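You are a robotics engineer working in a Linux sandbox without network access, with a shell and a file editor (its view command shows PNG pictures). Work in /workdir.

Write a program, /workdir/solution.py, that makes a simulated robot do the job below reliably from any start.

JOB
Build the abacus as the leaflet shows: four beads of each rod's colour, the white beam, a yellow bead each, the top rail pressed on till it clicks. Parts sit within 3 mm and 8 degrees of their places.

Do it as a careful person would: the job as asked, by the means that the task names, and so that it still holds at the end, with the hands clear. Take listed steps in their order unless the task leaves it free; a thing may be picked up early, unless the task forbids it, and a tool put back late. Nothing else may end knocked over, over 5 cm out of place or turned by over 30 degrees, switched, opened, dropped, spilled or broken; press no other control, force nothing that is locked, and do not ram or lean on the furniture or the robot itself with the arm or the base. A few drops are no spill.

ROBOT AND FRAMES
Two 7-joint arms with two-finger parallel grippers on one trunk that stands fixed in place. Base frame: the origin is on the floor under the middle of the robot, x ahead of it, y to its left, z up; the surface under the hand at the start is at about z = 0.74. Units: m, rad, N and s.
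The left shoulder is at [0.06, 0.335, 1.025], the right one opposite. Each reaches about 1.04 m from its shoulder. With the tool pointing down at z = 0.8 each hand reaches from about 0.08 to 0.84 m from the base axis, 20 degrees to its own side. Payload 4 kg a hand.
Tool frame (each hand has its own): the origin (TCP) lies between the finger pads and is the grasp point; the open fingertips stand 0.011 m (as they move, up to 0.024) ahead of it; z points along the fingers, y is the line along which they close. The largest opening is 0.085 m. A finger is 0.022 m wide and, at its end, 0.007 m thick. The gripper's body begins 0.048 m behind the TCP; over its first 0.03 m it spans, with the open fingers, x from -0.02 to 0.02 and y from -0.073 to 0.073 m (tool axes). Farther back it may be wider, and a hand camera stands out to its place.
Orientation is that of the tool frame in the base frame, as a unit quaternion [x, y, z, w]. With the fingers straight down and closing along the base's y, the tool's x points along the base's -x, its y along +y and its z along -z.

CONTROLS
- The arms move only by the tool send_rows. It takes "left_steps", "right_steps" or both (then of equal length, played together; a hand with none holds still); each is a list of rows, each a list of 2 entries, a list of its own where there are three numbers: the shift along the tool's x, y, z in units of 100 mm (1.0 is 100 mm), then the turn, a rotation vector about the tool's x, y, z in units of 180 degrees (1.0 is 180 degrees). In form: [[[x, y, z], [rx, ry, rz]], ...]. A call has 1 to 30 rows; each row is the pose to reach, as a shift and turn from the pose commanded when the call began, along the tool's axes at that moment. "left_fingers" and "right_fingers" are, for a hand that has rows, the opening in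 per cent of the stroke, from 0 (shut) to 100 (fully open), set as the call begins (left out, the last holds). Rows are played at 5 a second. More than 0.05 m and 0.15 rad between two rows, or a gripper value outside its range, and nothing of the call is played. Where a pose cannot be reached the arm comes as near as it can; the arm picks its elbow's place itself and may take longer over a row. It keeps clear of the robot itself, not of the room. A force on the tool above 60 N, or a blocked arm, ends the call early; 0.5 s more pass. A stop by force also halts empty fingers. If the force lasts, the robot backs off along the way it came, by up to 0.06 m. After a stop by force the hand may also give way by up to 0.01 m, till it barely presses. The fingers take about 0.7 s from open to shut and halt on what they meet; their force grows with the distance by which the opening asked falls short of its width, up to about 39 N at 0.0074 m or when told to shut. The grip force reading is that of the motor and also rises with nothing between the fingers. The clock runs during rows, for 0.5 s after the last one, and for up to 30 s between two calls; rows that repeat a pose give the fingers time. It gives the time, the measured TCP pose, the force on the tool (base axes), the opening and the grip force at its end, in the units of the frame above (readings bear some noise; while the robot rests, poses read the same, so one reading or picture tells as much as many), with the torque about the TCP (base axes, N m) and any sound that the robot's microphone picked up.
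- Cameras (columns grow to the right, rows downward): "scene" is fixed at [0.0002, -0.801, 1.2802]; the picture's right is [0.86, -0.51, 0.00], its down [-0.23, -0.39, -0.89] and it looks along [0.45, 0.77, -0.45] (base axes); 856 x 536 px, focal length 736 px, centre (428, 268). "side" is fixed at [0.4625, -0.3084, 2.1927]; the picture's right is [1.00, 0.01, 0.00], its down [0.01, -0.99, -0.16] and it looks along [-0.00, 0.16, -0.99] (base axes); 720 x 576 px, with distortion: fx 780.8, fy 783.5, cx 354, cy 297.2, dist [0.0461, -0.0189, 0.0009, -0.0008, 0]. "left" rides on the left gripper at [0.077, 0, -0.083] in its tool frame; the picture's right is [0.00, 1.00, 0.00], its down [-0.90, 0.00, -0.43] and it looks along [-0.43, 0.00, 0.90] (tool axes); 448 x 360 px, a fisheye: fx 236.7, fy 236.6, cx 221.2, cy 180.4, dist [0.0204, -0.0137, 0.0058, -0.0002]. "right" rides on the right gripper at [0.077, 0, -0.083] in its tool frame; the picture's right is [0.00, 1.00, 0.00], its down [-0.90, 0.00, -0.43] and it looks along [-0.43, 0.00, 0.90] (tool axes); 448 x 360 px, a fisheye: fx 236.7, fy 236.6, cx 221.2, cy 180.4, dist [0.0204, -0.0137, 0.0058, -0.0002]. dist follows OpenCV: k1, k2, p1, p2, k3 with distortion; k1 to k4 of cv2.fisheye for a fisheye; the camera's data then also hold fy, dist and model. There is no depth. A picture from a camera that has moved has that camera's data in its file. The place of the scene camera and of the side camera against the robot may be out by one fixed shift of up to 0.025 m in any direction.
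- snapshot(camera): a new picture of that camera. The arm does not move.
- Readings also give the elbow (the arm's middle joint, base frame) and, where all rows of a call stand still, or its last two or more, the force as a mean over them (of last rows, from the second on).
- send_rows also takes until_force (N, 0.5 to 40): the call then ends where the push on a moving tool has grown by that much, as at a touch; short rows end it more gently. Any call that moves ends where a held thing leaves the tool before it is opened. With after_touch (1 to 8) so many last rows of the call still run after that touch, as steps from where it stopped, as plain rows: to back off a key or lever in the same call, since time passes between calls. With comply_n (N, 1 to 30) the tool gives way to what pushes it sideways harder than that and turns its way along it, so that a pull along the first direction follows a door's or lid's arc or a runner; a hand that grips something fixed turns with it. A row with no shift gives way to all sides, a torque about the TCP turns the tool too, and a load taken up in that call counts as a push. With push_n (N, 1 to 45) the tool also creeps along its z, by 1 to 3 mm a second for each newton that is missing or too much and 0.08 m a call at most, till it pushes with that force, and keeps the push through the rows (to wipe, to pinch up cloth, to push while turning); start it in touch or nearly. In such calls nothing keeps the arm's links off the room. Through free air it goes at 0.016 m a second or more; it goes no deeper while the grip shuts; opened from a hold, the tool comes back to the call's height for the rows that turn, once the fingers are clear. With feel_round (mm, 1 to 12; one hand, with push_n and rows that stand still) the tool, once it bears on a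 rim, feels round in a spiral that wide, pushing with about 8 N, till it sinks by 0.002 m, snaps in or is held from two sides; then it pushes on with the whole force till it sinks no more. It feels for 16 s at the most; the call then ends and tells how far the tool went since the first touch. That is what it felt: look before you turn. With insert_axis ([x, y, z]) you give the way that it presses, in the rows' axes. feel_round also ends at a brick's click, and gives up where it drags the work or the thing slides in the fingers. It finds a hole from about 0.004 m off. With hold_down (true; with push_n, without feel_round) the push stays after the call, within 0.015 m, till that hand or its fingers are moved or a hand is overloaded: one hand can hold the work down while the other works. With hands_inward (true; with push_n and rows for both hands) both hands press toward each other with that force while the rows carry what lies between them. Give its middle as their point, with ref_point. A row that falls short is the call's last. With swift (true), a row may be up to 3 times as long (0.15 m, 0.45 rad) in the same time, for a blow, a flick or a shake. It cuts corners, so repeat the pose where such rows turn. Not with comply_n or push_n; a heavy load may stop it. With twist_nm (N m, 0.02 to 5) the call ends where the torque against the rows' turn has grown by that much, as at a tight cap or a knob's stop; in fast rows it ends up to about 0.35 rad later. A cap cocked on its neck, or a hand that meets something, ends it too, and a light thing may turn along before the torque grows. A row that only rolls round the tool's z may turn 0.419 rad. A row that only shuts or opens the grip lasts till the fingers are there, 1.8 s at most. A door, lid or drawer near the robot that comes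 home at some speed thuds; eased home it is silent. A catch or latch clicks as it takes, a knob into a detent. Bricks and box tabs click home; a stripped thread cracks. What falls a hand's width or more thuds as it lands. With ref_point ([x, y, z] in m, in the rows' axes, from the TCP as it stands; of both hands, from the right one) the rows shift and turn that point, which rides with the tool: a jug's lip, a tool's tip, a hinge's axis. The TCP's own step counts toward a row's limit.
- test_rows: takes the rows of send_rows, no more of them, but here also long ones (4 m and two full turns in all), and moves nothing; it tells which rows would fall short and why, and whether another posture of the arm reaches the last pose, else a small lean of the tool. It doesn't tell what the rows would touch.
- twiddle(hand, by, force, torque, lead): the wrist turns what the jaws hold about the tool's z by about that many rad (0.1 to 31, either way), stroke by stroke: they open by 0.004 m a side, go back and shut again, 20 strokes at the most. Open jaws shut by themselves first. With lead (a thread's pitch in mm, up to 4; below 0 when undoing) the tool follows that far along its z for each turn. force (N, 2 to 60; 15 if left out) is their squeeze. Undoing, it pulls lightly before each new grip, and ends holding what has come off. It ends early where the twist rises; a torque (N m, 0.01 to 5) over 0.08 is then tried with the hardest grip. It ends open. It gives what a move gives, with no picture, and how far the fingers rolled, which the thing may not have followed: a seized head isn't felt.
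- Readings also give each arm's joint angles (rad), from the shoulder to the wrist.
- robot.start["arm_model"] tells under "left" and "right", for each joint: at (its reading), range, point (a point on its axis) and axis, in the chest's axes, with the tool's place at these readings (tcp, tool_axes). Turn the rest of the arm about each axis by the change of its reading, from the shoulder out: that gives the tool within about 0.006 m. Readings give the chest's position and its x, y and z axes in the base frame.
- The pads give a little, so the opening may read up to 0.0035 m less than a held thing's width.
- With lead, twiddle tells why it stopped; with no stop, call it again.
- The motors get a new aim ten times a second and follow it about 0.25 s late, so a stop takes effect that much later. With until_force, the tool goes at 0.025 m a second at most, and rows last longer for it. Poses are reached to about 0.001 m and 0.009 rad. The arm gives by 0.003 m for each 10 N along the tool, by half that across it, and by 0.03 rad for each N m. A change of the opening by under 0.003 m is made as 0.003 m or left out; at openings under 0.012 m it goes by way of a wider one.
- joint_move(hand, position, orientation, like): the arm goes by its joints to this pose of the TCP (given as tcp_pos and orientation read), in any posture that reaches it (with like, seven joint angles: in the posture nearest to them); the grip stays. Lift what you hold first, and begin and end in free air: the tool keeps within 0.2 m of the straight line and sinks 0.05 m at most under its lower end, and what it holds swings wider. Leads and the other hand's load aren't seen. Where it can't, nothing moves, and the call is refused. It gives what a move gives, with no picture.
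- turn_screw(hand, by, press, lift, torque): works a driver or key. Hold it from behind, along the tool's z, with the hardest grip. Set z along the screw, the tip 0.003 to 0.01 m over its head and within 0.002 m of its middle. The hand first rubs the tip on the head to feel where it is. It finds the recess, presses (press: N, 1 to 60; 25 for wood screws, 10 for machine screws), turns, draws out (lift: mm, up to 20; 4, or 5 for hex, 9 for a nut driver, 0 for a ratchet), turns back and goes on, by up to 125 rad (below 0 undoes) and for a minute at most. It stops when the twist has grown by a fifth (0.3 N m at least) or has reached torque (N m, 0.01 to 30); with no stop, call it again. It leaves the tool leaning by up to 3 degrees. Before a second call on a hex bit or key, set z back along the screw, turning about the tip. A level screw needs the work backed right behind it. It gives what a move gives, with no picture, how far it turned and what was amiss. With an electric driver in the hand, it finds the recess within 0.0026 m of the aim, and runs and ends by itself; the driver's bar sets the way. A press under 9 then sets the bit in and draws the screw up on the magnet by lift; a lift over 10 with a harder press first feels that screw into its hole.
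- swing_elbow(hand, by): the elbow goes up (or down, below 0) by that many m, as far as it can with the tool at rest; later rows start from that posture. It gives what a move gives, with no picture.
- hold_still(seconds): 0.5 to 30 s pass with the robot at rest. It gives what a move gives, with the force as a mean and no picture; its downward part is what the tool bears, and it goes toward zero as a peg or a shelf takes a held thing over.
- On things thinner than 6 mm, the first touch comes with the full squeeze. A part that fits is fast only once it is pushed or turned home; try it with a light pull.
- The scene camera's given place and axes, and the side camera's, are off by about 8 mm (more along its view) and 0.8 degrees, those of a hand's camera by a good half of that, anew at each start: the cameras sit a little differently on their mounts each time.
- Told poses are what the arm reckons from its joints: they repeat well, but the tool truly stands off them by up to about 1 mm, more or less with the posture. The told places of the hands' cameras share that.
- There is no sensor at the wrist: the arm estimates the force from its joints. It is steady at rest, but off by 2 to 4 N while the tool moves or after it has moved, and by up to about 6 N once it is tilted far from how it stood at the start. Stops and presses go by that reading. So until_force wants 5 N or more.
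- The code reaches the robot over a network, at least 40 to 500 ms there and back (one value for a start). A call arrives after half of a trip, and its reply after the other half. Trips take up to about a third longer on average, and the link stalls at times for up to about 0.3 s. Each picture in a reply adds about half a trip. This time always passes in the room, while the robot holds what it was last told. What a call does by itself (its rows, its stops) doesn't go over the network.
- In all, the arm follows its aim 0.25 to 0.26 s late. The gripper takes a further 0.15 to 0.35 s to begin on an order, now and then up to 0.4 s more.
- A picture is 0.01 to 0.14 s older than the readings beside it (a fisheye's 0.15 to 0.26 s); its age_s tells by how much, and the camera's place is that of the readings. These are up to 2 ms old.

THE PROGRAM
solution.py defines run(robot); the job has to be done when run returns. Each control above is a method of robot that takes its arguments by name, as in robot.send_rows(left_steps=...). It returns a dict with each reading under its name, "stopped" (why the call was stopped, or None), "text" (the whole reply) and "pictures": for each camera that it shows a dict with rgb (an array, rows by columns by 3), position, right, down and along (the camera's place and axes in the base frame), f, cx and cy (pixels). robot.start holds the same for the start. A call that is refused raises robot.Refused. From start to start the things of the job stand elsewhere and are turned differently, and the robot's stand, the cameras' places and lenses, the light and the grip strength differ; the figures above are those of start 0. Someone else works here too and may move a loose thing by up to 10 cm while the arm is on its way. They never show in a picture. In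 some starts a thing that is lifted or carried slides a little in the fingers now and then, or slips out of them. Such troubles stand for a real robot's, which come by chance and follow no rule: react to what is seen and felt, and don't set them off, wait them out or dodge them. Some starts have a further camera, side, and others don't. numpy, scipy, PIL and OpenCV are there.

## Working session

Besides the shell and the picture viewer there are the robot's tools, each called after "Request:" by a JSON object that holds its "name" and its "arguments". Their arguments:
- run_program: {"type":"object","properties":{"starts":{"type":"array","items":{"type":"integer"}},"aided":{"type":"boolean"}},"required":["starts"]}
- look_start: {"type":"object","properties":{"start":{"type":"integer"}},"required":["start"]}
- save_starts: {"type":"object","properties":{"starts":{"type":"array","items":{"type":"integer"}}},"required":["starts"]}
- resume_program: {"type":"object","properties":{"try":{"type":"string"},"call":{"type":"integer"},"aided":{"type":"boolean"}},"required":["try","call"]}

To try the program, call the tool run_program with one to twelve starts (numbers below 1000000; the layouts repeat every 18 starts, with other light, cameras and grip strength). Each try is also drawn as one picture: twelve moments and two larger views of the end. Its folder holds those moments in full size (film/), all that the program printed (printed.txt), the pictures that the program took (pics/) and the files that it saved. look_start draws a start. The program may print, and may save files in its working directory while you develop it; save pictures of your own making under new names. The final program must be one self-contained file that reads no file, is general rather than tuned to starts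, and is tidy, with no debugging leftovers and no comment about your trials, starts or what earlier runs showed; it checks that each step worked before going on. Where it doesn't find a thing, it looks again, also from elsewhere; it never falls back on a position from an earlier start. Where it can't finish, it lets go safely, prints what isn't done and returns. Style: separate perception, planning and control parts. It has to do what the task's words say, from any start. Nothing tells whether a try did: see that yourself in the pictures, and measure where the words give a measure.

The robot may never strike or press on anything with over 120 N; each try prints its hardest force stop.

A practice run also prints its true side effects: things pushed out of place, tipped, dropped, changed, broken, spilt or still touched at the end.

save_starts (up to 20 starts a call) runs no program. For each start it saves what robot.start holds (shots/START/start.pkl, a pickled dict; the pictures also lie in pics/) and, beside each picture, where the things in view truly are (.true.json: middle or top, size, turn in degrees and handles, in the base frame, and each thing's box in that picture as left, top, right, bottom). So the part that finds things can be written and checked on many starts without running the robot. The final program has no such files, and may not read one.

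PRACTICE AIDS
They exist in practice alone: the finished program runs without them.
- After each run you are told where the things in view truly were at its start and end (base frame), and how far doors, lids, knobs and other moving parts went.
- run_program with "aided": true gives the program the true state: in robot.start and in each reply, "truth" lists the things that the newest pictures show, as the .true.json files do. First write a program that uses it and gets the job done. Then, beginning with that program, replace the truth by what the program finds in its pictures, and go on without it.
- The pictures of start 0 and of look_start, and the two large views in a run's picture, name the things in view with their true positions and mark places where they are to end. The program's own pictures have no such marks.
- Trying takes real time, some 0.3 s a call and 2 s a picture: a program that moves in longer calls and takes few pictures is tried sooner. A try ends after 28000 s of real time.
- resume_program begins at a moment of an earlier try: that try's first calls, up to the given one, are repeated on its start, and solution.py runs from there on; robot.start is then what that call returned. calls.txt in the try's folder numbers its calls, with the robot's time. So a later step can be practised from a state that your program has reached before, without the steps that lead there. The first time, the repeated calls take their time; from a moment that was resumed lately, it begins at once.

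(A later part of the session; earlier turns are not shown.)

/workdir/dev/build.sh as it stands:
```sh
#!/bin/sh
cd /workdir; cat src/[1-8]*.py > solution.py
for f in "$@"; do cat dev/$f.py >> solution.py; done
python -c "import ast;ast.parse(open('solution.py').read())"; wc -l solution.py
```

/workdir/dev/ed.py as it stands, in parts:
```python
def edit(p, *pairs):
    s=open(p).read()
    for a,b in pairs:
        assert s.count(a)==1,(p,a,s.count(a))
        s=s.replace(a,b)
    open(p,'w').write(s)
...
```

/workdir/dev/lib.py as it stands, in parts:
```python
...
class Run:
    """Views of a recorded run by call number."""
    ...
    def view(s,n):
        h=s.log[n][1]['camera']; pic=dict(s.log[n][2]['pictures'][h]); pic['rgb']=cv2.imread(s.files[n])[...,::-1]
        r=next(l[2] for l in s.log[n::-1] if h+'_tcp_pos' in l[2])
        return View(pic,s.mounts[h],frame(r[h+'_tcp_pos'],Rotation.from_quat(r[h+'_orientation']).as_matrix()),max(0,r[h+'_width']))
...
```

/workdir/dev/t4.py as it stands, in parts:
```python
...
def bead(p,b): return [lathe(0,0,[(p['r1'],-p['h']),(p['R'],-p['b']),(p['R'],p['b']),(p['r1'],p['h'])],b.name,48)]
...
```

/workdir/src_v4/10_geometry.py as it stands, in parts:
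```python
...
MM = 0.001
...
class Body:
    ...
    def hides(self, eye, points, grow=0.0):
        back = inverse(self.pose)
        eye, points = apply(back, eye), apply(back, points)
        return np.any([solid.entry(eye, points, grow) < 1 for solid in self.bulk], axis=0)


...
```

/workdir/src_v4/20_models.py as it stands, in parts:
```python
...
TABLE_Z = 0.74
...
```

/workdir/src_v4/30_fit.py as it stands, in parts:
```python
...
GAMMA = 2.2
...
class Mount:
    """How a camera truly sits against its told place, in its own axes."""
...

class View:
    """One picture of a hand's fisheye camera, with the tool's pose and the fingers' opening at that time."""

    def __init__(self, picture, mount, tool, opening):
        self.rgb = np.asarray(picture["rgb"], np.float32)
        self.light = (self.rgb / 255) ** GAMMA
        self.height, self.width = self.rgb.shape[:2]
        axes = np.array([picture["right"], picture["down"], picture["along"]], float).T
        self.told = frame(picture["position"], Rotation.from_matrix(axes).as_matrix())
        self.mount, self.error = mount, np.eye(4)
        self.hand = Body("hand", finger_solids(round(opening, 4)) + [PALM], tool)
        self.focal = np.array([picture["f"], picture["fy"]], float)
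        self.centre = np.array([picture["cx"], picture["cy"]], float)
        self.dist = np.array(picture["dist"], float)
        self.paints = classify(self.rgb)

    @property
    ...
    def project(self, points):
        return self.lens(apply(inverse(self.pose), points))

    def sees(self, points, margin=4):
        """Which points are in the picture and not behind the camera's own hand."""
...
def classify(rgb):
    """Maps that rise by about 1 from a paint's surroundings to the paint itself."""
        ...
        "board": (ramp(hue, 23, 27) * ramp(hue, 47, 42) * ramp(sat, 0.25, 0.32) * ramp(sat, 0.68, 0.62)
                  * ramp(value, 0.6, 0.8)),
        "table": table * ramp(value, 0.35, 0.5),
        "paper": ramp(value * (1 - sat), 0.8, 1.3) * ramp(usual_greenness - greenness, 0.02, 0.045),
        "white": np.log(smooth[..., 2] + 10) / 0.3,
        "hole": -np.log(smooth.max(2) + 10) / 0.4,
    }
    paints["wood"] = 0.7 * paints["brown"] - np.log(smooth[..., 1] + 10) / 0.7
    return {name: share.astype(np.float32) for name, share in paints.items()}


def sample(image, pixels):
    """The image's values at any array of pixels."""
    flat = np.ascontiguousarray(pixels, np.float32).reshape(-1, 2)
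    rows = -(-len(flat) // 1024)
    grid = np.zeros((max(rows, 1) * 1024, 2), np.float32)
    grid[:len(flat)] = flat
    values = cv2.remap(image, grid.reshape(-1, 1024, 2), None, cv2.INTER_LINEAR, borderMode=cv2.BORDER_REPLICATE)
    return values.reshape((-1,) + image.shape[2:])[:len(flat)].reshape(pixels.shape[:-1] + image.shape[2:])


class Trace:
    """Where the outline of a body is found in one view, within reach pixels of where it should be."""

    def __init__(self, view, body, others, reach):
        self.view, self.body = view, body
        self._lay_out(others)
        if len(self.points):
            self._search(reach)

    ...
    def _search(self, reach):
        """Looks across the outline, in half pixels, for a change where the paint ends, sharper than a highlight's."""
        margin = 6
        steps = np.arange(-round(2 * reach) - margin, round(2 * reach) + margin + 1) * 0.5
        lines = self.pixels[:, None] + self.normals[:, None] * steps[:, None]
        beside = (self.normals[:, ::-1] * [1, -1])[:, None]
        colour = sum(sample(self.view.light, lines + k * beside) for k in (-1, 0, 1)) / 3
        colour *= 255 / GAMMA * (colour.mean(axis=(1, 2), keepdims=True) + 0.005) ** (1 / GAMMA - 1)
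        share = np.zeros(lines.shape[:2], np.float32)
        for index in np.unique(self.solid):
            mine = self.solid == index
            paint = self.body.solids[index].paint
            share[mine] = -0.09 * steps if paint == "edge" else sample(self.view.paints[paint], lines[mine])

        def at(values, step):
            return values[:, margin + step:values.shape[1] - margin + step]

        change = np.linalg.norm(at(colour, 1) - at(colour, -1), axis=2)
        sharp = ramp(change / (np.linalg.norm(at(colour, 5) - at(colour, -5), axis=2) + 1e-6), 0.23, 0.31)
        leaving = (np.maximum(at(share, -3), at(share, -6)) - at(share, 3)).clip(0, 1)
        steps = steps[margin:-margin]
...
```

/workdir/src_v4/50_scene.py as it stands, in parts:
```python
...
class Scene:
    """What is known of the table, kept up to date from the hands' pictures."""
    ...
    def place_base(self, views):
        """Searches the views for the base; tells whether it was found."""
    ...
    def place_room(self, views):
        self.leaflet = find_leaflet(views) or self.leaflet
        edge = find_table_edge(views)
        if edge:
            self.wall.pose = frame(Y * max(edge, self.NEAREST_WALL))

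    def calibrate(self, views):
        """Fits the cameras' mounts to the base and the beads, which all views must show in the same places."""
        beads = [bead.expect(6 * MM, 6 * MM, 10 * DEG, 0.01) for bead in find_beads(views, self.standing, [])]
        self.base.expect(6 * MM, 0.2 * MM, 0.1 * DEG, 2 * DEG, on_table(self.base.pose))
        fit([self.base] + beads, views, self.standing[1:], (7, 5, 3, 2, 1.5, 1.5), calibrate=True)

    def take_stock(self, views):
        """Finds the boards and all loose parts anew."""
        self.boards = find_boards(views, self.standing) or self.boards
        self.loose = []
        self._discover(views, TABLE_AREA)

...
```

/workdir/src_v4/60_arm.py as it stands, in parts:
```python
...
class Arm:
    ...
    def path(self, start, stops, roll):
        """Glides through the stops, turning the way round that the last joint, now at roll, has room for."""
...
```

```bash
cd /workdir && cat src/40_search.py; cat dev/lib.py; cat dev/t40.py
```

```text
class Floorplan:
    """The views laid onto one level of the room, cell by cell."""

    def __init__(self, views, z, area, cell, hiders=()):
        (x0, x1), (y0, y1) = area
        self.z, self.cell = z, cell
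        self.xs, self.ys = np.arange(x0, x1, cell), np.arange(y0, y1, cell)
        self.shape = len(self.xs), len(self.ys)
        points = np.stack([*np.meshgrid(self.xs, self.ys, indexing="ij"), np.full(self.shape, z)], -1).reshape(-1, 3)
        self.layers = []
        for view in views:
            steep = -unit(points - view.eye)[:, 2]
            seen = steep > 0.4
            seen[seen] = view.sees(points[seen])
            for body in hiders:
                seen[seen] = ~body.hides(view.eye, points[seen], 2 * MM)
            self.layers.append((view, view.project(points), (seen * steep ** 4).reshape(self.shape)))
        self.weight = sum(weight for _, _, weight in self.layers)
        self.seen = (self.weight > 0).astype(np.float32)

    def paint(self, name):
        total = sum(sample(view.paints[name], pixels).reshape(self.shape) * weight
                    for view, pixels, weight in self.layers)
        return (total / np.maximum(self.weight, 1e-9)).astype(np.float32)

    def peaks(self, name, pattern, size, yaws, count, apart):
        """The best (contrast, place, yaw) of a pattern that gives the masks of a thing and of its surroundings."""
        paint = self.paint(name)
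        steps = np.arange(-int(size / self.cell), int(size / self.cell) + 1) * self.cell
        dx, dy = np.meshgrid(steps, steps, indexing="ij")
        scores = []
        for yaw in yaws:
            means, shown = [], True
            for mask in pattern(dx * np.cos(yaw) + dy * np.sin(yaw), dy * np.cos(yaw) - dx * np.sin(yaw)):
                kernel = (mask / mask.sum()).astype(np.float32)
                total, share = (cv2.filter2D(image, -1, kernel, borderType=cv2.BORDER_CONSTANT)
                                for image in (paint, self.seen))
                means.append(total / np.maximum(share, 0.01))
                shown = shown & (share > 0.5)
            scores.append(np.where(shown, means[0] - means[1], 0))
        best, which = np.max(scores, 0), np.argmax(scores, 0)
        found = []
        while len(found) < count and best.max() > 0.2:
            i, j = np.unravel_index(best.argmax(), self.shape)
            found.append((best[i, j], np.array([self.xs[i], self.ys[j], self.z]), yaws[which[i, j]]))
            best[np.hypot(*np.meshgrid(self.xs - self.xs[i], self.ys - self.ys[j], indexing="ij")) < apart] = 0
        return found


HALF_TURN = np.arange(-90, 90, 4) * DEG


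def rectangle(length, width, rim):
    def pattern(x, y):
        out = np.maximum(np.abs(x) - length / 2, np.abs(y) - width / 2)
        return out < -2 * MM, (out > 4 * MM) & (out < 4 * MM + rim)
    return pattern


def disc(x, y):
    r = np.hypot(x, y)
    return (r > 6 * MM) & (r < 16 * MM), (r > 25 * MM) & (r < 33 * MM)


def leaflet_foot(x, y):
    return ((x > 0) & (x < 0.014) & (np.abs(y) < 0.21),
            (x > -0.02) & (x < 0.014) & (np.abs(y) < 0.24) & ((x < -0.004) | (np.abs(y) > 0.215)))


def around(place, radius):
    return (place[0] - radius, place[0] + radius), (place[1] - radius, place[1] + radius)


def showing(body, views, others=(), count=5):
    """The views that show most of a body."""
    probes = apply(body.pose, np.concatenate([solid.corners[::max(1, len(solid.corners) // 12)]
                                              for solid in body.bulk]))
    rated = []
    for view in views:
        seen = view.sees(probes)
        for other in others:
            if other is not body and seen.any():
                seen[seen] = ~other.hides(view.eye, probes[seen])
        if seen.mean() > 0.25:
            rated.append((seen.mean() / np.linalg.norm(view.eye - body.place), view))
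    return [view for _, view in sorted(rated, key=lambda pair: -pair[0])[:count]]


def fit_and_rate(body, views, others, reaches):
    """Fits a body and gives the share of its outline that the views bear out."""
    fit([body], views, others, reaches)
    due, share = match(body, views, others)
    return share if due > 30 else 0.0


def best_fitted(guesses, views, others, least, reaches=(10, 7, 4, 2.5, 1.5), possible=bool):
    """The guess that the pictures bear out best once it is fitted, if any is possible and does well enough."""
    rated = [(fit_and_rate(body, showing(body, views, others), others, reaches), body) for body in guesses]
    rated = [(share, body) for share, body in rated if share >= least and possible(body)]
    return max(rated, key=lambda pair: pair[0], default=(0, None))[1]


def has_room(body, others):
    """Whether a fitted part is, within the fit's errors, above the table and outside the other things."""
    return lowest(body.bulk, body.pose) > TABLE_Z - 8 * MM and clearance(body.bulk, [body.pose], others)[0] > -4 * MM


def read_dots(base, views, others):
    """The colours of the three dots by the rods, and how clearly the faintest of them shows."""
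    colours, clearness = [], []
    for x in RODS:
        point = apply(base.pose, np.array([[x * MM, DOT_SIDE * MM, PLATE_TOP + MM]]))
        shares = [[sample(view.paints[colour], view.project(point))[0] for colour in ROD_COLOURS] for view in views
                  if view.sees(point)[0] and not any(body.hides(view.eye, point)[0] for body in [base, *others])]
        shares = np.mean(shares, axis=0) if shares else np.zeros(3)
        colours.append(ROD_COLOURS[shares.argmax()])
        clearness.append(shares.max())
    return tuple(colours), min(clearness) if len(set(colours)) == 3 else 0.0


def find_base(views, cargo, others, calibrate):
    """The base and the colours of its rods; None if it does not show. With calibrate, the mounts are fitted too."""
    def forget_calibration():
        for view in views if calibrate else ():
            view.mount.pose = view.error = np.eye(4)

    plan = Floorplan(views, TABLE_Z + PLATE_TOP, TABLE_AREA, 4 * MM, others)
    for _, place, yaw in plan.peaks("brown", rectangle(0.21, 0.08, 0.02), 0.14, HALF_TURN, 8, 0.04):
        for half_turn in (0, np.pi):
            base = Body("base", base_solids(), upright(place - UP * PLATE_TOP, yaw + half_turn), cargo)
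            nearest = showing(base, views, others, 8)
            fit([base.expect(0.02, MM, 0.2 * DEG, 0.2)], nearest, others, (14, 12, 9, 6, 4, 2.5, 2), calibrate)
            dots, clearness = read_dots(base, views, others)
            if match(base, nearest, others)[1] > 0.55 and clearness > 0.3:
                return base, dots
            forget_calibration()
    return None


def find_leaflet(views):
    plan = Floorplan(views, TABLE_Z + 5 * MM, ((0.6, 1.1), TABLE_AREA[1]), 4 * MM)
    lean = frame(axes=turn(Y * LEAFLET_LEAN))
    guesses = [Body("leaflet", LEAFLET, upright(place, yaw) @ lean).expect(0.02, 2 * MM, 0.5 * DEG, 0.1)
               for _, place, yaw in plan.peaks("paper", leaflet_foot, 0.25, np.arange(-30, 31, 2) * DEG, 8, 0.04)]
    return best_fitted(guesses, views, (), 0.4)


def find_boards(views, others):
    plan = Floorplan(views, TABLE_Z + BOARD_THICKNESS, TABLE_AREA, 6 * MM, others)
    boards = []
    for contrast, place, yaw in plan.peaks("board", rectangle(0.3, 0.25, 0.02), 0.23, HALF_TURN, 2, 0.25):
        if contrast > 0.35:
            board = Body("board", BOARD, upright(place - UP * BOARD_THICKNESS, yaw))
            fit([board.expect(0.01, 0.1 * MM, 0.01 * DEG, 0.1)], showing(board, views), others, (10, 7, 4, 2.5, 1.5))
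            boards.append(board)
    return boards


def find_table_edge(views):
    """The y of the table's left edge, or None."""
    plan = Floorplan(views, TABLE_Z, ((0.3, 0.7), (0.4, 0.9)), 5 * MM)
    table = ndimage.uniform_filter(plan.paint("table"), 3) > 0.5
    ends = [plan.ys[np.flatnonzero(row)[-1]] for row in table if row.any()]
    return float(np.median(ends)) if len(ends) > 10 else None


def painted_points(paint, views, others, area):
    """Points in the room over an area that show a paint from all sides, where no known thing accounts for it."""
    (x0, x1), (y0, y1) = area
    points = np.mgrid[x0:x1:0.008, y0:y1:0.008, TABLE_Z + 0.01:TABLE_Z + 0.2:0.008].reshape(3, -1).T
    ayes, noes = np.zeros((2, len(points)))
    for view in views:
        seen = view.sees(points)
        for other in others:
            seen[seen] = ~other.hides(view.eye, view.eye + 5 * (points[seen] - view.eye), 2 * MM)
        painted = sample(cv2.dilate(view.paints[paint], None), view.project(points)) > 0.5
        ayes, noes = ayes + (seen & painted), noes + (seen & ~painted)
        points, ayes, noes = (values[noes < 2 + ayes / 3] for values in (points, ayes, noes))
    return points[ayes >= 2 + 3 * noes]


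def bar_lines(points, count=2):
    """Poses with their x along the bar-long lines that have most of the points on them."""
    poses = []
    points = points[::len(points) // 3000 + 1]
    while len(poses) < 2 * count and len(points) > 20:
        def on_line(middle, way):
            along = (points - middle) @ way
            return (np.abs(along) < BAR_LENGTH / 2) & (np.sum((points - middle) ** 2, 1) - along ** 2 < 0.014 ** 2)

        pairs = np.random.default_rng(0).choice(points, (1500, 2))
        mine = max((on_line((a + b) / 2, unit(b - a)) for a, b in pairs), key=np.sum)
        for _ in range(3):
            middle = points[mine].mean(0)
            way = np.linalg.svd(points[mine] - middle, full_matrices=False)[2][0]
            mine = on_line(middle, way)
        across, along = unit(np.cross(UP, way)), (points[mine] - middle) @ way
        poses += [frame(middle + way * shift, np.c_[way, across, np.cross(way, across)])
                  for shift in (along.min() + BAR_LENGTH / 2, along.max() - BAR_LENGTH / 2)]
        points = points[~mine]
    return poses


def find_bar(name, views, others, area):
    """The beam or the rail, or None. Several views find it also where it leans on something or lies on its side."""
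    kind, paint = KINDS[name], "paper" if name == "beam" else "brown"
    plan = Floorplan(views, TABLE_Z + 4 * MM + kind.height, area, 3 * MM, others)
    peaks = plan.peaks(paint, rectangle(BAR_LENGTH, kind.width, 0.012), 0.125, HALF_TURN, 4, 0.06)
    guesses = [part(name, upright(place - UP * kind.height / 2, yaw)).expect(0.015, 5 * MM, 1.5 * DEG, 0.1)
               for _, place, yaw in peaks]
    if len(views) > 1:
        guesses += [part(name, pose @ frame(axes=turn(X * roll * DEG))).expect(0.015, 0.015, 15 * DEG, 0.1)
                    for pose in bar_lines(painted_points(paint, views, others, area)) for roll in (0, 45, -45, 90)]
    return best_fitted(guesses, views, others, 0.55, possible=lambda bar: has_room(bar, others))


def holes_show(rail, face, views, others):
    """How clearly holes show in a rail's top (1) or underside (-1); middling where that face is out of sight."""
    spots = [apply(rail.pose, np.array([(x + beside, 0, face * 9) for x in RODS + DOWELS]) * MM)
             for beside in (0, -9, 9)]
    contrasts = [0.2, 0.2]
    for view in views:
        seen = view.sees(spots[0]) & (face * unit(view.eye - spots[0]) @ rail.pose[:3, 2] > 0.3)
        for other in others:
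            seen &= ~other.hides(view.eye, spots[0], 2 * MM)
        hole, before, after = (sample(view.paints["hole"], view.project(points)) for points in spots)
        contrasts += list((hole - np.maximum(before, after)).clip(0, 0.8)[seen])
    return np.mean(contrasts)


def holes_down(body, views, others):
    """Turns the rail's pose over if the views show its holes in what was taken for its top."""
    if body.name == "rail" and holes_show(body, 1, views, others) > holes_show(body, -1, views, others) + 0.05:
        body.pose = body.pose @ SIDES[2]
    return body


def settle_bead(bead, views, others):
    """Fits a bead as lying flat, and as leaning each way where that does not suit the pictures."""
    share = fit_and_rate(bead.expect(8 * MM, 5 * MM, 15 * DEG, 0.01), views, others, (7, 4, 2.5, 1.5))
    trials, place = [(share, bead.pose)], bead.place
    if share < 0.75 or tilt_of(bead.pose) > 6 * DEG:
        leans = [(30, way) for way in range(0, 360, 60)] + [(85, way) for way in range(0, 180, 45)]
        for lean, way in leans:
            if lean < 45 or max(share for share, _ in trials) < 0.6:
                axes = turn(turn(UP * way * DEG) @ X * lean * DEG)
                bead.expect(8 * MM, 5 * MM, 15 * DEG, 15 * DEG, frame(place, axes))
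                trials.append((fit_and_rate(bead, views, others, (5, 3, 2, 1.5)), bead.pose))
    share, bead.pose = max(trials, key=lambda pair: pair[0])
    return share


def find_beads(views, others, known, area=TABLE_AREA, floor=TABLE_Z):
    """The loose beads that the views show on or near a floor, besides the known ones."""
    plan = Floorplan(views, floor + 0.014, area, 3 * MM, others)
    found = []

    def is_new(place, apart):
        return all(bead.name != colour or np.linalg.norm(bead.place - place) > apart for bead in known + found)

    for colour in BEAD_COLOURS:
        for contrast, place, _ in plan.peaks(colour, disc, 0.035, [0.0], 7, 0.028):
            if contrast > 0.3 and is_new(place, 0.018):
                bead = part(colour, frame(place))
                if (settle_bead(bead, showing(bead, views, others, 4), others) > 0.45 and has_room(bead, others)
                        and floor + 4 * MM < bead.place[2] < floor + 0.06 and is_new(bead.place, 0.026)):
                    found.append(bead)
    return found


def find_in_hand(held, views, others):
    """Fits a part to views, the first from the hand that holds it; gives the share of its outline that shows.

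    The pads leave it free to slide along their faces and to pivot between them.
    """
    start, axes = held.pose, views[0].hand.pose[:3, :3]
    pivot, roll = (20 * DEG, 3 * DEG) if is_bead(held.name) else (5 * DEG, 0.1 * DEG)
    trials = []
    for slide, sink, swing in ((0, 0, 0), (1, 0, 0), (-1, 0, 0), (0, 1, 0), (0, 0, 1), (0, 0, -1),
                               (2, 0, 0), (-2, 0, 0), (0, 0, 2), (0, 0, -2)):
        guess = frame(start[:3, 3] + axes @ [slide, 0, sink] * 6 * MM, turn(axes[:, 1] * swing * pivot) @ start[:3, :3])
        held.expect_along(axes, np.array([4, 1, 3]) * MM, (roll, 0.4 * pivot, roll), guess)
        share = fit_and_rate(held, views, others, (8, 5, 3, 2, 1.5, 1.5))
        distance, angle = offset(start, held.pose)
        trials.append((share - 2 * distance - 0.03 * angle / pivot, share, held.pose))
        if share > 0.95:
            break
    _, share, held.pose = max(trials, key=lambda trial: trial[0])
    holes_down(held, views, others)
    return share


def bead_shows(bead, view, others):
    """The share of a bead's top that has its colour in the view, where nothing else could lend it that colour."""
    rings = [(r * np.cos(a), r * np.sin(a), 4) for r in range(7, 17) for a in np.arange(0, 2 * np.pi, 2 / r)]
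    points = apply(bead.pose, np.array(rings) * MM)
    points = points[view.sees(points)]
    for other in others:
        eye, local = apply(inverse(other.pose), view.eye), apply(inverse(other.pose), points)
        clear = np.ones(len(points), bool)
        for solid in other.solids + other.cargo:
            alike = solid.paint == bead.name
            clear &= solid.entry(eye, local, 2.5 * MM if alike else MM) > (1e9 if alike else 1)
        points = points[clear]
    return float(np.mean(sample(view.paints[bead.name], view.project(points)) > 0.5)) if len(points) > 25 else 0.0
import pickle,glob,json,time,sys
for _f in sorted(glob.glob('/workdir/src/[1-8]*.py')): exec(compile(open(_f).read(),_f,'exec'))
np.set_printoptions(precision=2,suppress=True,linewidth=200)
def overlay(view,bodies,others=(),S=3,reach=2.0,crop=None):
    im=cv2.resize(view.rgb[...,::-1].clip(0,255).astype('uint8'),None,fx=S,fy=S,interpolation=cv2.INTER_CUBIC)
    for b in bodies:
        t=Trace(view,b,list(bodies)+list(others),reach)
        for p,n,o,s in zip(t.pixels,t.normals,t.offsets,t.strengths):
            q=(p+0.5)*S-0.5
            cv2.circle(im,tuple(np.round(q*16).astype(int)),14,(0,255,0) if s>0.15 and abs(o)<1 else ((0,200,255) if s>0.15 else (255,0,255)),-1,cv2.LINE_AA,4)
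    if crop: im=im[crop[1]*S:crop[3]*S,crop[0]*S:crop[2]*S]
    return im
def tile(ims,n,path='/workdir/dev/a.png'):
    h=max(i.shape[0] for i in ims);w=max(i.shape[1] for i in ims)
    ims=[np.pad(i,((0,h-i.shape[0]),(0,w-i.shape[1]),(0,0))) for i in ims]
    while len(ims)%n: ims.append(np.zeros_like(ims[0]))
    cv2.imwrite(path,np.vstack([np.hstack(ims[i:i+n]) for i in range(0,len(ims),n)]))
def truth(start):
    th={}
    for f in glob.glob(f'/workdir/shots/{start%18}/pics/*.true.json'):
        for t in json.load(open(f))['things']: th[(t['name'],tuple(t['centre']))]=t
    return list(th.values())
import re,os
class Run:
    """Views of a recorded run by call number."""
    def __init__(s,name):
        s.dir=glob.glob(f'/workdir/runs/{name}*')[0]; s.log=pickle.load(open(s.dir+'/log.pkl','rb')); s.start=s.log[0][2]
        s.text=open(s.dir+'/debug.txt').read(); s.mounts={'left':Mount(),'right':Mount()}
        if os.path.exists(s.dir+'/states.pkl'): s.states=pickle.load(open(s.dir+'/states.pkl','rb'))
        else: s.states={}
        m=re.search(r'calibrate \S+ (.*)',s.text)
        if m:
            for h,(p,r) in zip(('left','right'),eval(m.group(1),{'array':np.array})): s.mounts[h].pose=frame(p*MM,turn(r*DEG))
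        if s.states:
            for h,p in s.states[max(s.states)]['mounts'].items(): s.mounts[h].pose=p
        files=[f for f in sorted(glob.glob(s.dir+'/pics/*.png'),key=lambda f:int(os.path.basename(f).split('_')[0])) if not os.path.basename(f).startswith('000')]
        s.snaps=[i for i,l in enumerate(s.log) if l[0]=='snapshot']; s.files=dict(zip(s.snaps,files))
    def view(s,n):
        h=s.log[n][1]['camera']; pic=dict(s.log[n][2]['pictures'][h]); pic['rgb']=cv2.imread(s.files[n])[...,::-1]
        r=next(l[2] for l in s.log[n::-1] if h+'_tcp_pos' in l[2])
        return View(pic,s.mounts[h],frame(r[h+'_tcp_pos'],Rotation.from_quat(r[h+'_orientation']).as_matrix()),max(0,r[h+'_width']))
    def scene(s,n):
        st=s.states[max(k for k in s.states if k<=n)]; sc=Scene(); sc.dots=st['dots']; sc.wall.pose=st['wall']
        sc.base=Body('base',base_solids(sc.dots),st['base']); sc.leaflet=st['leaflet'] is not None and Body('leaflet',LEAFLET,st['leaflet']) or None
        for step in leaflet_steps(sc.dots)[:st['built']]: sc.build_in(step)
        sc.boards=[Body('board',BOARD,p) for p in st['boards']]; sc.loose=[part(n,p) for n,p in st['loose']]
        return sc
def crop_at(view,point,w=40,h=40):
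    u,v=view.project(np.array([point]))[0].round().astype(int); u=np.clip(u,w,view.width-w); v=np.clip(v,h,view.height-h); return (u-w,v-h,u+w,v+h)
"""Runs the first perception offline on recorded surveys."""
exec(open('/workdir/dev/lib.py').read())
full='full' in sys.argv
for d in sorted(glob.glob('/workdir/runs/'+sys.argv[1]+'*')):
    r=Run(os.path.basename(d)); r.mounts={'left':Mount(),'right':Mount()}; start=int(d.split('start')[1])
    views=[r.view(n) for n in r.snaps[:12]]; sc=Scene(); t=time.process_time()
    ok=sc.place_base(views)
    if not ok: print(os.path.basename(d),'NO BASE'); continue
    sc.place_room(views); T=truth(start); tb=[x for x in T if 'base' in x['name']][0]
    L=sc.leaflet
    print(os.path.basename(d),'base',((sc.base.place[:2]-tb['centre'][:2])/MM).round(1),round(match(sc.base,showing(sc.base,views,[],8))[1],2),'leaflet',L and (L.place.round(3).tolist(),round(yaw_of(L.pose)/DEG,1),round(match(L,showing(L,views))[1],2)),'wall',sc.wall.place[1].round(3),end=' ')
    if full:
        views+=[r.view(n) for n in r.snaps[12:20]]; sc.calibrate(views); sc.place_room(views); sc.take_stock(views)
        errs=[min([np.linalg.norm(b.place-x['centre']) for b in sc.parts(x['name'].split()[0])] or [1]) for x in T if 'bead' in x['name']]
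        print('beads',sum(is_bead(b.name) for b in sc.loose),'worst',round(max(errs)/MM,1),'bars',[(b.name,round(match(b,showing(b,views,sc.standing),sc.standing)[1],2),side_facing(b.name,b.pose)) for b in sc.loose if not is_bead(b.name)],'boards',len(sc.boards),end=' ')
    print(round(time.process_time()-t),'s',flush=True)
```

```bash
cd /workdir && cat src/10_geometry.py; grep -n "paints\|\.rgb\|\.light" src/*.py | grep -v "^src/30\|^src/40"
```

```text
"""Builds the school abacus with two arms and their hand cameras.

Geometry    frames, convex solids and the models of the parts
Perception  finds the parts by colour and fits their outlines to the pictures
Planning    arm kinematics, clearances, grips and paths
Control     moves, grips and the steps of the leaflet, each with its check
"""
import functools
import itertools
from collections import Counter, namedtuple

import cv2
import numpy as np
from scipy import ndimage
from scipy.optimize import linprog
from scipy.spatial import ConvexHull
from scipy.spatial.transform import Rotation

# ============================================================================
# Geometry
# ============================================================================

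MM = 0.001
DEG = np.pi / 180
X, Y, UP = np.eye(3)


def unit(v):
    v = np.asarray(v, float)
    return v / np.maximum(np.linalg.norm(v, axis=-1, keepdims=True), 1e-12)


def turn(rotvec):
    """The rotation matrix of a rotation vector."""
    return cv2.Rodrigues(np.asarray(rotvec, float).reshape(3, 1))[0]


def rotvec(matrix):
    return Rotation.from_matrix(matrix).as_rotvec()


def turn_between(a, b):
    """The smallest rotation that takes direction a to direction b."""
    a, b = unit(a), unit(b)
    axis = np.cross(a, b)
    return turn(unit(axis) * np.arctan2(np.linalg.norm(axis), a @ b))


def angle_between(a, b):
    return float(np.arccos(np.clip(unit(a) @ unit(b), -1, 1)))


def frame(place=(0, 0, 0), axes=None):
    """A pose as a 4 x 4 matrix."""
    pose = np.eye(4)
    pose[:3, 3] = place
    if axes is not None:
        pose[:3, :3] = axes
    return pose


def upright(place, yaw=0.0):
    return frame(place, turn(UP * yaw))


def inverse(pose):
    return frame(-pose[:3, :3].T @ pose[:3, 3], pose[:3, :3].T)


def shifted(pose, shift):
    return frame(pose[:3, 3] + shift, pose[:3, :3])


def spun(pose, angle):
    """The pose turned about its own z."""
    return pose @ upright((0, 0, 0), angle)


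def apply(pose, points):
    return np.asarray(points, float) @ pose[:3, :3].T + pose[:3, 3]


def yaw_of(pose):
    return float(np.arctan2(pose[1, 0], pose[0, 0]))


def tilt_of(pose):
    return angle_between(pose[:3, 2], UP)


def wrap(angle):
    return (angle + np.pi) % (2 * np.pi) - np.pi


def flat_distance(a, b):
    return float(np.hypot(a[0] - b[0], a[1] - b[1]))


def offset(a, b):
    """The distance and the angle between two poses."""
    return float(np.linalg.norm(a[:3, 3] - b[:3, 3])), float(np.linalg.norm(rotvec(a[:3, :3].T @ b[:3, :3])))


def ramp(value, zero, one):
    return np.clip((value - zero) / (one - zero), 0, 1)


class Solid:
    """A convex solid of one paint. A mark is a flat patch on another solid."""

    def __init__(self, corners, paint=None, mark=False):
        self.corners = np.asarray(corners, float)
        self.paint, self.mark = paint, mark
        hull = ConvexHull(self.corners)
        self.planes, face = np.unique(hull.equations.round(7), axis=0, return_inverse=True)
        face = face.ravel()
        edges = [(face[i], face[j], *np.delete(hull.simplices[i], k))
                 for i, row in enumerate(hull.neighbors) for k, j in enumerate(row)
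                 if face[i] < face[j]]
        self.edges = np.array(edges)
        self.low, self.high = self.corners.min(0), self.corners.max(0)
        self.middle = (self.low + self.high) / 2
        self.radius = np.linalg.norm(self.corners - self.middle, axis=1).max()

    def outline(self, eye, spacing):
        """Points on the outline seen from eye, its direction there and the length each stands for.

        The spacing is an angle at the eye.
        """
        facing = self.planes[:, :3] @ eye + self.planes[:, 3] > 0
        rim = self.edges[facing[self.edges[:, 0]] != facing[self.edges[:, 1]]]
        a, b = self.corners[rim[:, 2]], self.corners[rim[:, 3]]
        span = np.linalg.norm(unit(a - eye) - unit(b - eye), axis=1) / spacing
        count = np.maximum(1, span.round().astype(int))
        edge = np.repeat(np.arange(len(rim)), count)
        part = (np.arange(len(edge)) - (np.cumsum(count) - count)[edge] + 0.5) / count[edge]
        return a[edge] + (b - a)[edge] * part[:, None], unit(b - a)[edge], (span / count)[edge]

    def moved(self, pose):
        return Solid(apply(pose, self.corners), self.paint, self.mark)

    def entry(self, eye, points, grow=0.0):
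        """Where the rays from eye (0) through points (1) enter this solid; infinite where they miss it."""
        ways = points - eye
        near = np.linalg.norm(np.cross(unit(ways), self.middle - eye), axis=1) < self.radius + 2 * abs(grow)
        entry = np.full(len(points), np.inf)
        rate = ways[near] @ self.planes[:, :3].T
        rate[np.abs(rate) < 1e-12] = 1e-12
        reach = (grow - self.planes[:, :3] @ eye - self.planes[:, 3]) / rate
        enter = np.where(rate < 0, reach, 0).max(1, initial=0)
        leave = np.where(rate > 0, reach, np.inf).min(1, initial=np.inf)
        entry[near] = np.where(enter < leave, enter, np.inf)
        return entry

    def distance(self, points):
        """The distance of points from the box round this solid."""
        return np.linalg.norm(np.maximum(np.maximum(self.low - points, points - self.high), 0), axis=-1)

    def gaps(self, poses, other):
        """A lower bound of the distance from another solid, for each of this one's poses in the other's frame."""
        axes, places = poses[:, :3, :3], poses[:, :3, 3:]
        mine = axes @ self.corners.T + places
        theirs = axes.transpose(0, 2, 1) @ (other.corners.T - places)
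        return np.maximum(((other.planes[:, :3] @ mine).min(2) + other.planes[:, 3]).max(1),
                          ((self.planes[:, :3] @ theirs).min(2) + self.planes[:, 3]).max(1))


class Body:
    """A rigid thing: its solids, the solids that it carries, its pose and how far that is trusted before a fit."""

    def __init__(self, name, solids, pose, cargo=()):
        self.name, self.solids, self.cargo = name, solids, list(cargo)
        self.expect(0.02, 0.02, 0.5, 0.5, pose)

    @property
    def place(self):
        return self.pose[:3, 3]

    @property
    def bulk(self):
        return [solid for solid in self.solids if not solid.mark] + self.cargo

    def expect_along(self, axes, shifts, turns, pose=None):
        """Sets the pose that a fit starts from, and by how much it may be out along and about the given axes."""
        self.prior = self.pose = self.pose if pose is None else pose
        self.axes, self.spread = axes, np.r_[shifts, turns]
        return self

    def expect(self, across, height, tilt, yaw, pose=None):
        return self.expect_along(np.eye(3), (across, across, height), (tilt, tilt, yaw), pose)

    def hides(self, eye, points, grow=0.0):
        back = inverse(self.pose)
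        eye, points = apply(back, eye), apply(back, points)
        return np.any([solid.entry(eye, points, grow) < 1 for solid in self.bulk], axis=0)


def lowest(solids, pose):
    """The height of the lowest corner of solids at that pose."""
    return min(apply(pose, solid.corners)[:, 2].min() for solid in solids)


def clearance(solids, poses, bodies, enough=0.02):
    """How far the solids keep from the bodies at each of the poses; more than enough is not told apart."""
    poses = np.asarray(poses)
    least = np.full(len(poses), enough)
    for body in bodies:
        local = inverse(body.pose) @ poses
        for solid in solids:
            middles = local[:, :3, :3] @ solid.middle + local[:, :3, 3]
            for other in body.bulk:
                near = other.distance(middles) - solid.radius < least
                if near.any():
                    least[near] = np.minimum(least[near], solid.gaps(local[near], other))
    return least


def box(low, high, paint=None, mark=False):
    return Solid(np.array(list(itertools.product(*zip(low, high)))) * MM, paint, mark)


def mirrored(corners, paint):
    """The solid that has these corners and their mirror images in all three planes of its frame."""
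    return Solid([np.multiply(corner, signs) * MM
                  for corner in corners for signs in itertools.product((-1, 1), repeat=3)], paint)


def lathe(x, y, profile, paint=None, sides=32, mark=False):
    """A solid of revolution about the upright through (x, y); the profile lists (radius, z) in mm."""
    angles = np.arange(sides) * 2 * np.pi / sides
    fill = 2 / (1 + np.cos(np.pi / sides))
    return Solid(np.array([(x + r * fill * np.cos(a), y + r * fill * np.sin(a), z)
                           for r, z in profile for a in angles]) * MM, paint, mark)


def spot(x, y, z, radius, paint):
    return lathe(x, y, [(radius, z - 0.01), (radius, z + 0.01)], paint, mark=True)
```

```bash
cd /workdir && cat > dev/t71.py <<'EOF'
exec(open('/workdir/dev/lib.py').read())
import cProfile,pstats
r=Run(sys.argv[1]); r.mounts={'left':Mount(),'right':Mount()}
views=[r.view(n) for n in r.snaps[:12]]; sc=Scene()
sc.place_base(views); sc.place_room(views)
views+=[r.view(n) for n in r.snaps[12:20]]
p=cProfile.Profile(); p.enable(); sc.calibrate(views); sc.place_room(views); sc.take_stock(views); p.disable()
s=pstats.Stats(p); s.sort_stats('cumtime').print_stats('/workdir/src',32)
EOF
python dev/t71.py 025_start41 | cut -c1-130 | tail -40; grep -hE "calibrate|take_stock" runs/025_start{41,44,51,53}/debug.txt | cut -c1-40; cat runs/02[125]*/debug.txt | grep -oE "^ +[a-z_]+ [0-9.]+s" | awk '{t=$2+0; s[$1]+=t; n[$1]++; if(t>m[$1])m[$1]=t} END{for(k in s) printf "%s n=%d mean=%.2f max=%.1f total=%.0f\n",k,n[k],s[k]/n[k],m[k],s[k]}'
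```

```text
   Ordered by: cumulative time
   List reduced from 367 to 91 due to restriction <'/workdir/src'>
   List reduced from 91 to 32 due to restriction <32>

   ncalls  tottime  percall  cumtime  percall filename:lineno(function)
      135    0.306    0.002   36.163    0.268 /workdir/src/30_fit.py:197(fit)
     4781    0.055    0.000   32.584    0.007 /workdir/src/30_fit.py:110(__init__)
        2    0.005    0.003   29.985   14.992 /workdir/src/40_search.py:206(find_bar)
     4781    3.160    0.001   27.313    0.006 /workdir/src/30_fit.py:116(_lay_out)
   103888    7.188    0.000   26.948    0.000 /workdir/src/10_geometry.py:142(entry)
        1    0.004    0.004   23.546   23.546 /workdir/src/50_scene.py:89(calibrate)
      132    0.004    0.000   23.526    0.178 /workdir/src/40_search.py:91(fit_and_rate)
     8995    0.262    0.000   18.851    0.002 /workdir/src/10_geometry.py:192(hides)
        2    0.001    0.001   16.377    8.188 /workdir/src/40_search.py:255(find_beads)
     6901    1.166    0.000   16.116    0.002 /workdir/src/30_fit.py:57(sees)
        3    0.001    0.000   12.703    4.234 /workdir/src/40_search.py:98(best_fitted)
        7    0.748    0.107   12.185    1.741 /workdir/src/40_search.py:6(__init__)
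       30    0.001    0.000    9.028    0.301 /workdir/src/40_search.py:240(settle_bead)
        2    0.303    0.152    7.742    3.871 /workdir/src/40_search.py:169(painted_points)
   193959    1.964    0.000    6.709    0.000 /workdir/src/10_geometry.py:28(unit)
       12    0.315    0.026    6.619    0.552 /workdir/src/40_search.py:28(peaks)
    60688    4.985    0.000    5.821    0.000 /workdir/src/30_fit.py:45(lens)
    21544    0.072    0.000    5.762    0.000 /workdir/src/30_fit.py:54(project)
     1044    0.008    0.000    5.451    0.005 /workdir/src/40_search.py:38(<genexpr>)
     3976    1.545    0.000    5.215    0.001 /workdir/src/30_fit.py:147(_search)
     9786    0.629    0.000    4.997    0.001 /workdir/src/30_fit.py:178(equations)
      147    0.002    0.000    3.749    0.026 /workdir/src/30_fit.py:247(match)
      719    0.005    0.000    3.745    0.005 /workdir/src/30_fit.py:249(<genexpr>)
       95    0.034    0.000    3.098    0.033 /workdir/src/40_search.py:76(showing)
    19643    1.286    0.000    2.743    0.000 /workdir/src/10_geometry.py:125(outline)
   201172    2.534    0.000    2.601    0.000 /workdir/src/10_geometry.py:79(apply)
        1    0.002    0.002    2.528    2.528 /workdir/src/50_scene.py:83(place_room)
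        1    0.000    0.000    2.435    2.435 /workdir/src/40_search.py:142(find_leaflet)
    20289    0.253    0.000    2.161    0.000 /workdir/src/30_fit.py:97(sample)
        1    0.000    0.000    1.854    1.854 /workdir/src/40_search.py:150(find_boards)
    15904    0.459    0.000    1.686    0.000 /workdir/src/30_fit.py:153(<genexpr>)
    86283    0.587    0.000    1.343    0.000 /workdir/src/10_geometry.py:66(inverse)


    calibrate 47.9s [(array([ 1.5, -4.6,
    take_stock 23.4s 
    calibrate 15.3s [(array([ 3. , -4.3,
    take_stock 25.6s 
    calibrate 14.4s [(array([6. , 3.5, 8
    take_stock 25.6s 
    calibrate 15.2s [(array([-0.6,  0.3,
    take_stock 24.8s 
calibrate n=21 mean=23.10 max=47.9 total=485
still_there n=349 mean=0.08 max=0.1 total=27
take_stock n=22 mean=38.00 max=42.6 total=836
review n=735 mean=0.44 max=1.8 total=322
shows_seated n=350 mean=0.00 max=0.0 total=0
choose_grip n=1084 mean=1.14 max=46.4 total=1232
find_in_hand n=351 mean=0.66 max=1.7 total=232
check_base n=1434 mean=0.05 max=0.2 total=77
handover n=2 mean=0.50 max=0.6 total=1
holes_show n=452 mean=0.00 max=0.1 total=0
search n=7 mean=4.26 max=12.1 total=30
line_up n=343 mean=0.86 max=1.7 total=296
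```

```bash
cd /workdir && (python dev/t40.py 02[15] full > dev/t40_before.txt 2>&1 &) ; sleep 5; python - <<'EOF'
import sys; sys.path.insert(0,'dev'); from ed import *
import shutil
shutil.copytree('src','src_new',dirs_exist_ok=True)
p='src_new/30_fit.py'
edit(p,('''class View:
    """One picture''','''class Raster:
    """Values over a picture, kept as small whole numbers to save memory."""

    def __init__(self, values, kind=np.uint8):
        self.low = np.float32(values.min())
        self.step = np.float32(max(np.ptp(values), 1) / np.iinfo(kind).max)
        self.counts = np.round((values - self.low) / self.step).astype(kind)

    def widened(self):
        return Raster(self.low + self.step * cv2.dilate(self.counts, None))

    def at(self, pixels):
        """The values at any array of pixels."""
        flat, depth = pixels.reshape(-1, 2), self.counts.shape[2:]
        grid = np.zeros((len(flat) // 1024 + 1, 1024, 2), np.float32)
        grid.reshape(-1, 2)[:len(flat)] = flat
        counts = cv2.remap(self.counts, grid, None, cv2.INTER_LINEAR, borderMode=cv2.BORDER_REPLICATE)
        return self.low + self.step * counts.reshape(-1, *depth)[:len(flat)].reshape(pixels.shape[:-1] + depth)


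class View:
    """One picture'''),
('''        self.rgb = np.asarray(picture["rgb"], np.float32)
        self.light = (self.rgb / 255) ** GAMMA
        self.height, self.width = self.rgb.shape[:2]
''','''        rgb = np.asarray(picture["rgb"], np.float32)
        self.height, self.width = rgb.shape[:2]
        self.light, self.paints = Raster((rgb / 255) ** GAMMA, np.uint16), classify(rgb)
'''),
('''        self.paints = classify(self.rgb)
''',''),
('{name: share.astype(np.float32) for name','{name: Raster(share) for name'),
('sample(self.view.light, lines + k * beside)','self.view.light.at(lines + k * beside)'),
('sample(self.view.paints[paint], lines[mine])','self.view.paints[paint].at(lines[mine])'))
s=open(p).read(); a=s.index('def sample('); b=s.index('class Trace'); open(p,'w').write(s[:a]+s[b:])
p='src_new/40_search.py'
edit(p,('''            seen = steep > 0.4
            seen[seen] = view.sees(points[seen])
            for body in hiders:
                seen[seen] = ~body.hides(view.eye, points[seen], 2 * MM)
            self.layers.append((view, view.project(points), (seen * steep ** 4).reshape(self.shape)))
        self.weight = sum(weight for _, _, weight in self.layers)
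''','''            cells = np.flatnonzero(steep > 0.4)
            cells = cells[view.sees(points[cells])]
            for body in hiders:
                cells = cells[~body.hides(view.eye, points[cells], 2 * MM)]
            self.layers.append((view, cells, np.float32(view.project(points[cells])), np.float32(steep[cells] ** 4)))
            self.weight.flat[cells] += steep[cells] ** 4
'''),
('        self.layers = []\n','        self.layers, self.weight = [], np.zeros(self.shape)\n'),
('''        total = sum(sample(view.paints[name], pixels).reshape(self.shape) * weight
                    for view, pixels, weight in self.layers)
''','''        total = np.zeros(self.shape)
        for view, cells, pixels, weights in self.layers:
            total.flat[cells] += view.paints[name].at(pixels) * weights
'''),
('''        scores = []
        for yaw in yaws:''','''        best, best_yaw = np.zeros((2, *self.shape))
        for yaw in yaws:'''),
('''            scores.append(np.where(shown, means[0] - means[1], 0))
        best, which = np.max(scores, 0), np.argmax(scores, 0)
''','''            contrast = np.where(shown, means[0] - means[1], 0)
            best_yaw[contrast > best] = yaw
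            best = np.maximum(best, contrast)
'''),
('yaws[which[i, j]]','best_yaw[i, j]'),
('sample(view.paints[colour], view.project(point))[0]','view.paints[colour].at(view.project(point))[0]'),
('sample(view.paints["hole"], view.project(points))','view.paints["hole"].at(view.project(points))'),
('sample(view.paints[bead.name], view.project(points))','view.paints[bead.name].at(view.project(points))'),
('''    points = np.mgrid[x0:x1:0.008, y0:y1:0.008, TABLE_Z + 0.01:TABLE_Z + 0.2:0.008].reshape(3, -1).T
    ayes, noes = np.zeros((2, len(points)))
    for view in views:
        seen = view.sees(points)
        for other in others:
            seen[seen] = ~other.hides(view.eye, view.eye + 5 * (points[seen] - view.eye), 2 * MM)
        painted = sample(cv2.dilate(view.paints[paint], None), view.project(points)) > 0.5
        ayes, noes = ayes + (seen & painted), noes + (seen & ~painted)
        points, ayes, noes = (values[noes < 2 + ayes / 3] for values in (points, ayes, noes))
    return points[ayes >= 2 + 3 * noes]
''','''    grid = np.mgrid[x0:x1:0.008, y0:y1:0.008, TABLE_Z + 0.01:TABLE_Z + 0.2:0.008].reshape(3, -1).T
    rasters, found = [view.paints[paint].widened() for view in views], []
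    for points in np.array_split(grid, len(grid) // 40000 + 1):
        ayes, noes = np.zeros((2, len(points)))
        for view, raster in zip(views, rasters):
            seen = view.sees(points)
            for other in others:
                seen[seen] = ~other.hides(view.eye, view.eye + 5 * (points[seen] - view.eye), 2 * MM)
            painted = raster.at(view.project(points)) > 0.5
            ayes, noes = ayes + (seen & painted), noes + (seen & ~painted)
            points, ayes, noes = (values[noes < 2 + ayes / 3] for values in (points, ayes, noes))
        found.append(points[ayes >= 2 + 3 * noes])
    return np.concatenate(found)
'''))
EOF
grep -n "sample(" src_new/*.py dev/dev.py dev/t6*.py dev/t5*.py | head; cp src_new/*.py src/; rm -r src_new
sed -i "s/im=cv2.resize(view.rgb\[...,::-1\].clip(0,255)/im=cv2.resize((255*(view.light.low+view.light.step*view.light.counts)**(1\/GAMMA))[...,::-1].clip(0,255)/" dev/lib.py
python dev/t70.py 025_start41
```

```text
dev/t5.py:12:    v=V[i];c=sample(v.rgb,v.project(X));c[~v.sees(X)]=np.nan;acc.append(c)
import         rss 96 peak 96  t 0.8
run            rss 101 peak 101  t 0.8
12 views       rss 156 peak 156  t 1.3
place_base     rss 163 peak 163  t 5.5
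place_room     rss 163 peak 163  t 7.3
20 views       rss 184 peak 184  t 7.6
calibrate      rss 195 peak 207  t 26.2
place_room     rss 195 peak 195  t 28.0
take_stock     rss 224 peak 224  t 70.7
17
del            rss 224 peak 224  t 70.7
arms           rss 224 peak 224  t 70.7
grip red       rss 226 peak 226  t 92.7
grip blue      rss 227 peak 227  t 93.8
grip green     rss 227 peak 227  t 115.5
grip beam      rss 227 peak 227  t 121.8
grip rail      rss 227 peak 227  t 125.6
grip rail      rss 227 peak 227  t 129.5
drag           rss 227 peak 227  t 129.9
spots          rss 227 peak 227  t 130.3
```

```bash
cd /workdir && timeout 570 python dev/t40.py 021 full > dev/t40_after.txt 2>&1; cut -c1-260 dev/t40_before.txt | head -9; echo; cut -c1-260 dev/t40_after.txt
```

```text
021_start25 base [-0.9  0.3] 0.92 leaflet ([0.822, -0.03, 0.747], 0.1, np.float64(0.99)) wall 0.57 beads 15 worst 1.4 bars [('beam', np.float64(1.0), 0), ('rail', np.float64(0.98), 0)] boards 2 89 s
021_start26 base [-1.2  0.5] 0.86 leaflet ([0.782, 0.037, 0.746], -0.0, np.float64(0.99)) wall 0.62 beads 15 worst 2.7 bars [('beam', np.float64(1.0), 0), ('rail', np.float64(0.98), 0)] boards 2 83 s
021_start27 base [-0.7 -1.1] 0.93 leaflet ([0.822, 0.019, 0.745], -0.1, np.float64(0.97)) wall 0.615 beads 15 worst 1.4 bars [('beam', np.float64(1.0), 0), ('rail', np.float64(0.97), 0)] boards 2 80 s
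021_start28 base [0.3 1.4] 0.87 leaflet ([0.777, 0.063, 0.746], 0.3, np.float64(1.0)) wall 0.665 beads 15 worst 1.3 bars [('beam', np.float64(1.0), 0), ('rail', np.float64(0.97), 0)] boards 2 85 s
021_start29 base [-0.3  1.4] 0.88 leaflet ([0.834, 0.057, 0.748], 0.3, np.float64(1.0)) wall 0.67 beads 15 worst 3.1 bars [('beam', np.float64(1.0), 0), ('rail', np.float64(0.98), 0)] boards 2 91 s
021_start30 base [-0.   0.5] 0.91 leaflet ([0.774, -0.03, 0.746], -0.1, np.float64(0.99)) wall 0.57 beads 15 worst 1.3 bars [('beam', np.float64(1.0), 0), ('rail', np.float64(0.98), 0)] boards 2 86 s
021_start31 base [-1.9 -0.8] 0.92 leaflet ([0.783, 0.06, 0.746], 0.2, np.float64(0.97)) wall 0.665 beads 15 worst 1.8 bars [('beam', np.float64(1.0), 0), ('rail', np.float64(0.98), 0)] boards 2 84 s
021_start32 base [2.5 2.2] 0.83 leaflet ([0.825, -0.028, 0.748], -0.0, np.float64(0.88)) wall 0.57 beads 15 worst 1.4 bars [('beam', np.float64(1.0), 0), ('rail', np.float64(0.9), 0)] boards 2 92 s

021_start25 base [-0.9  0.3] 0.91 leaflet ([0.822, -0.03, 0.747], 0.1, np.float64(0.99)) wall 0.57 beads 15 worst 1.4 bars [('beam', np.float64(1.0), 0), ('rail', np.float64(0.98), 0)] boards 2 64 s
021_start26 base [-1.2  0.5] 0.86 leaflet ([0.782, 0.037, 0.746], -0.0, np.float64(1.0)) wall 0.62 beads 15 worst 2.7 bars [('beam', np.float64(1.0), 0), ('rail', np.float64(0.98), 0)] boards 2 74 s
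021_start27 base [-0.7 -1.1] 0.93 leaflet ([0.822, 0.019, 0.745], -0.1, np.float64(0.97)) wall 0.615 beads 15 worst 1.4 bars [('beam', np.float64(1.0), 0), ('rail', np.float64(0.97), 0)] boards 2 73 s
021_start28 base [0.3 1.4] 0.87 leaflet ([0.777, 0.063, 0.746], 0.3, np.float64(1.0)) wall 0.665 beads 15 worst 1.3 bars [('beam', np.float64(1.0), 0), ('rail', np.float64(0.97), 0)] boards 2 72 s
021_start29 base [-0.5  1.2] 0.88 leaflet ([0.834, 0.057, 0.748], 0.3, np.float64(1.0)) wall 0.67 beads 15 worst 3.0 bars [('beam', np.float64(1.0), 0), ('rail', np.float64(0.98), 0)] boards 2 81 s
021_start30 base [-0.   0.5] 0.9 leaflet ([0.774, -0.03, 0.746], -0.1, np.float64(0.99)) wall 0.57 beads 15 worst 1.3 bars [('beam', np.float64(1.0), 0), ('rail', np.float64(0.98), 0)] boards 2 76 s
021_start31 base [-1.9 -0.8] 0.92 leaflet ([0.783, 0.06, 0.746], 0.2, np.float64(0.98)) wall 0.665 beads 15 worst 1.8 bars [('beam', np.float64(1.0), 0), ('rail', np.float64(0.98), 0)] boards 2 75 s
```

```bash
cd /workdir && pkill -f t40.py; sh dev/build.sh dev && (nohup sh -c 'for i in $(seq 1 200); do echo $(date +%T) $(free -m | awk "/Mem/{print \$3, \$7}"); sleep 20; done' > dev/mem.txt 2>&1 &)
```

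```text
2124 solution.py
```

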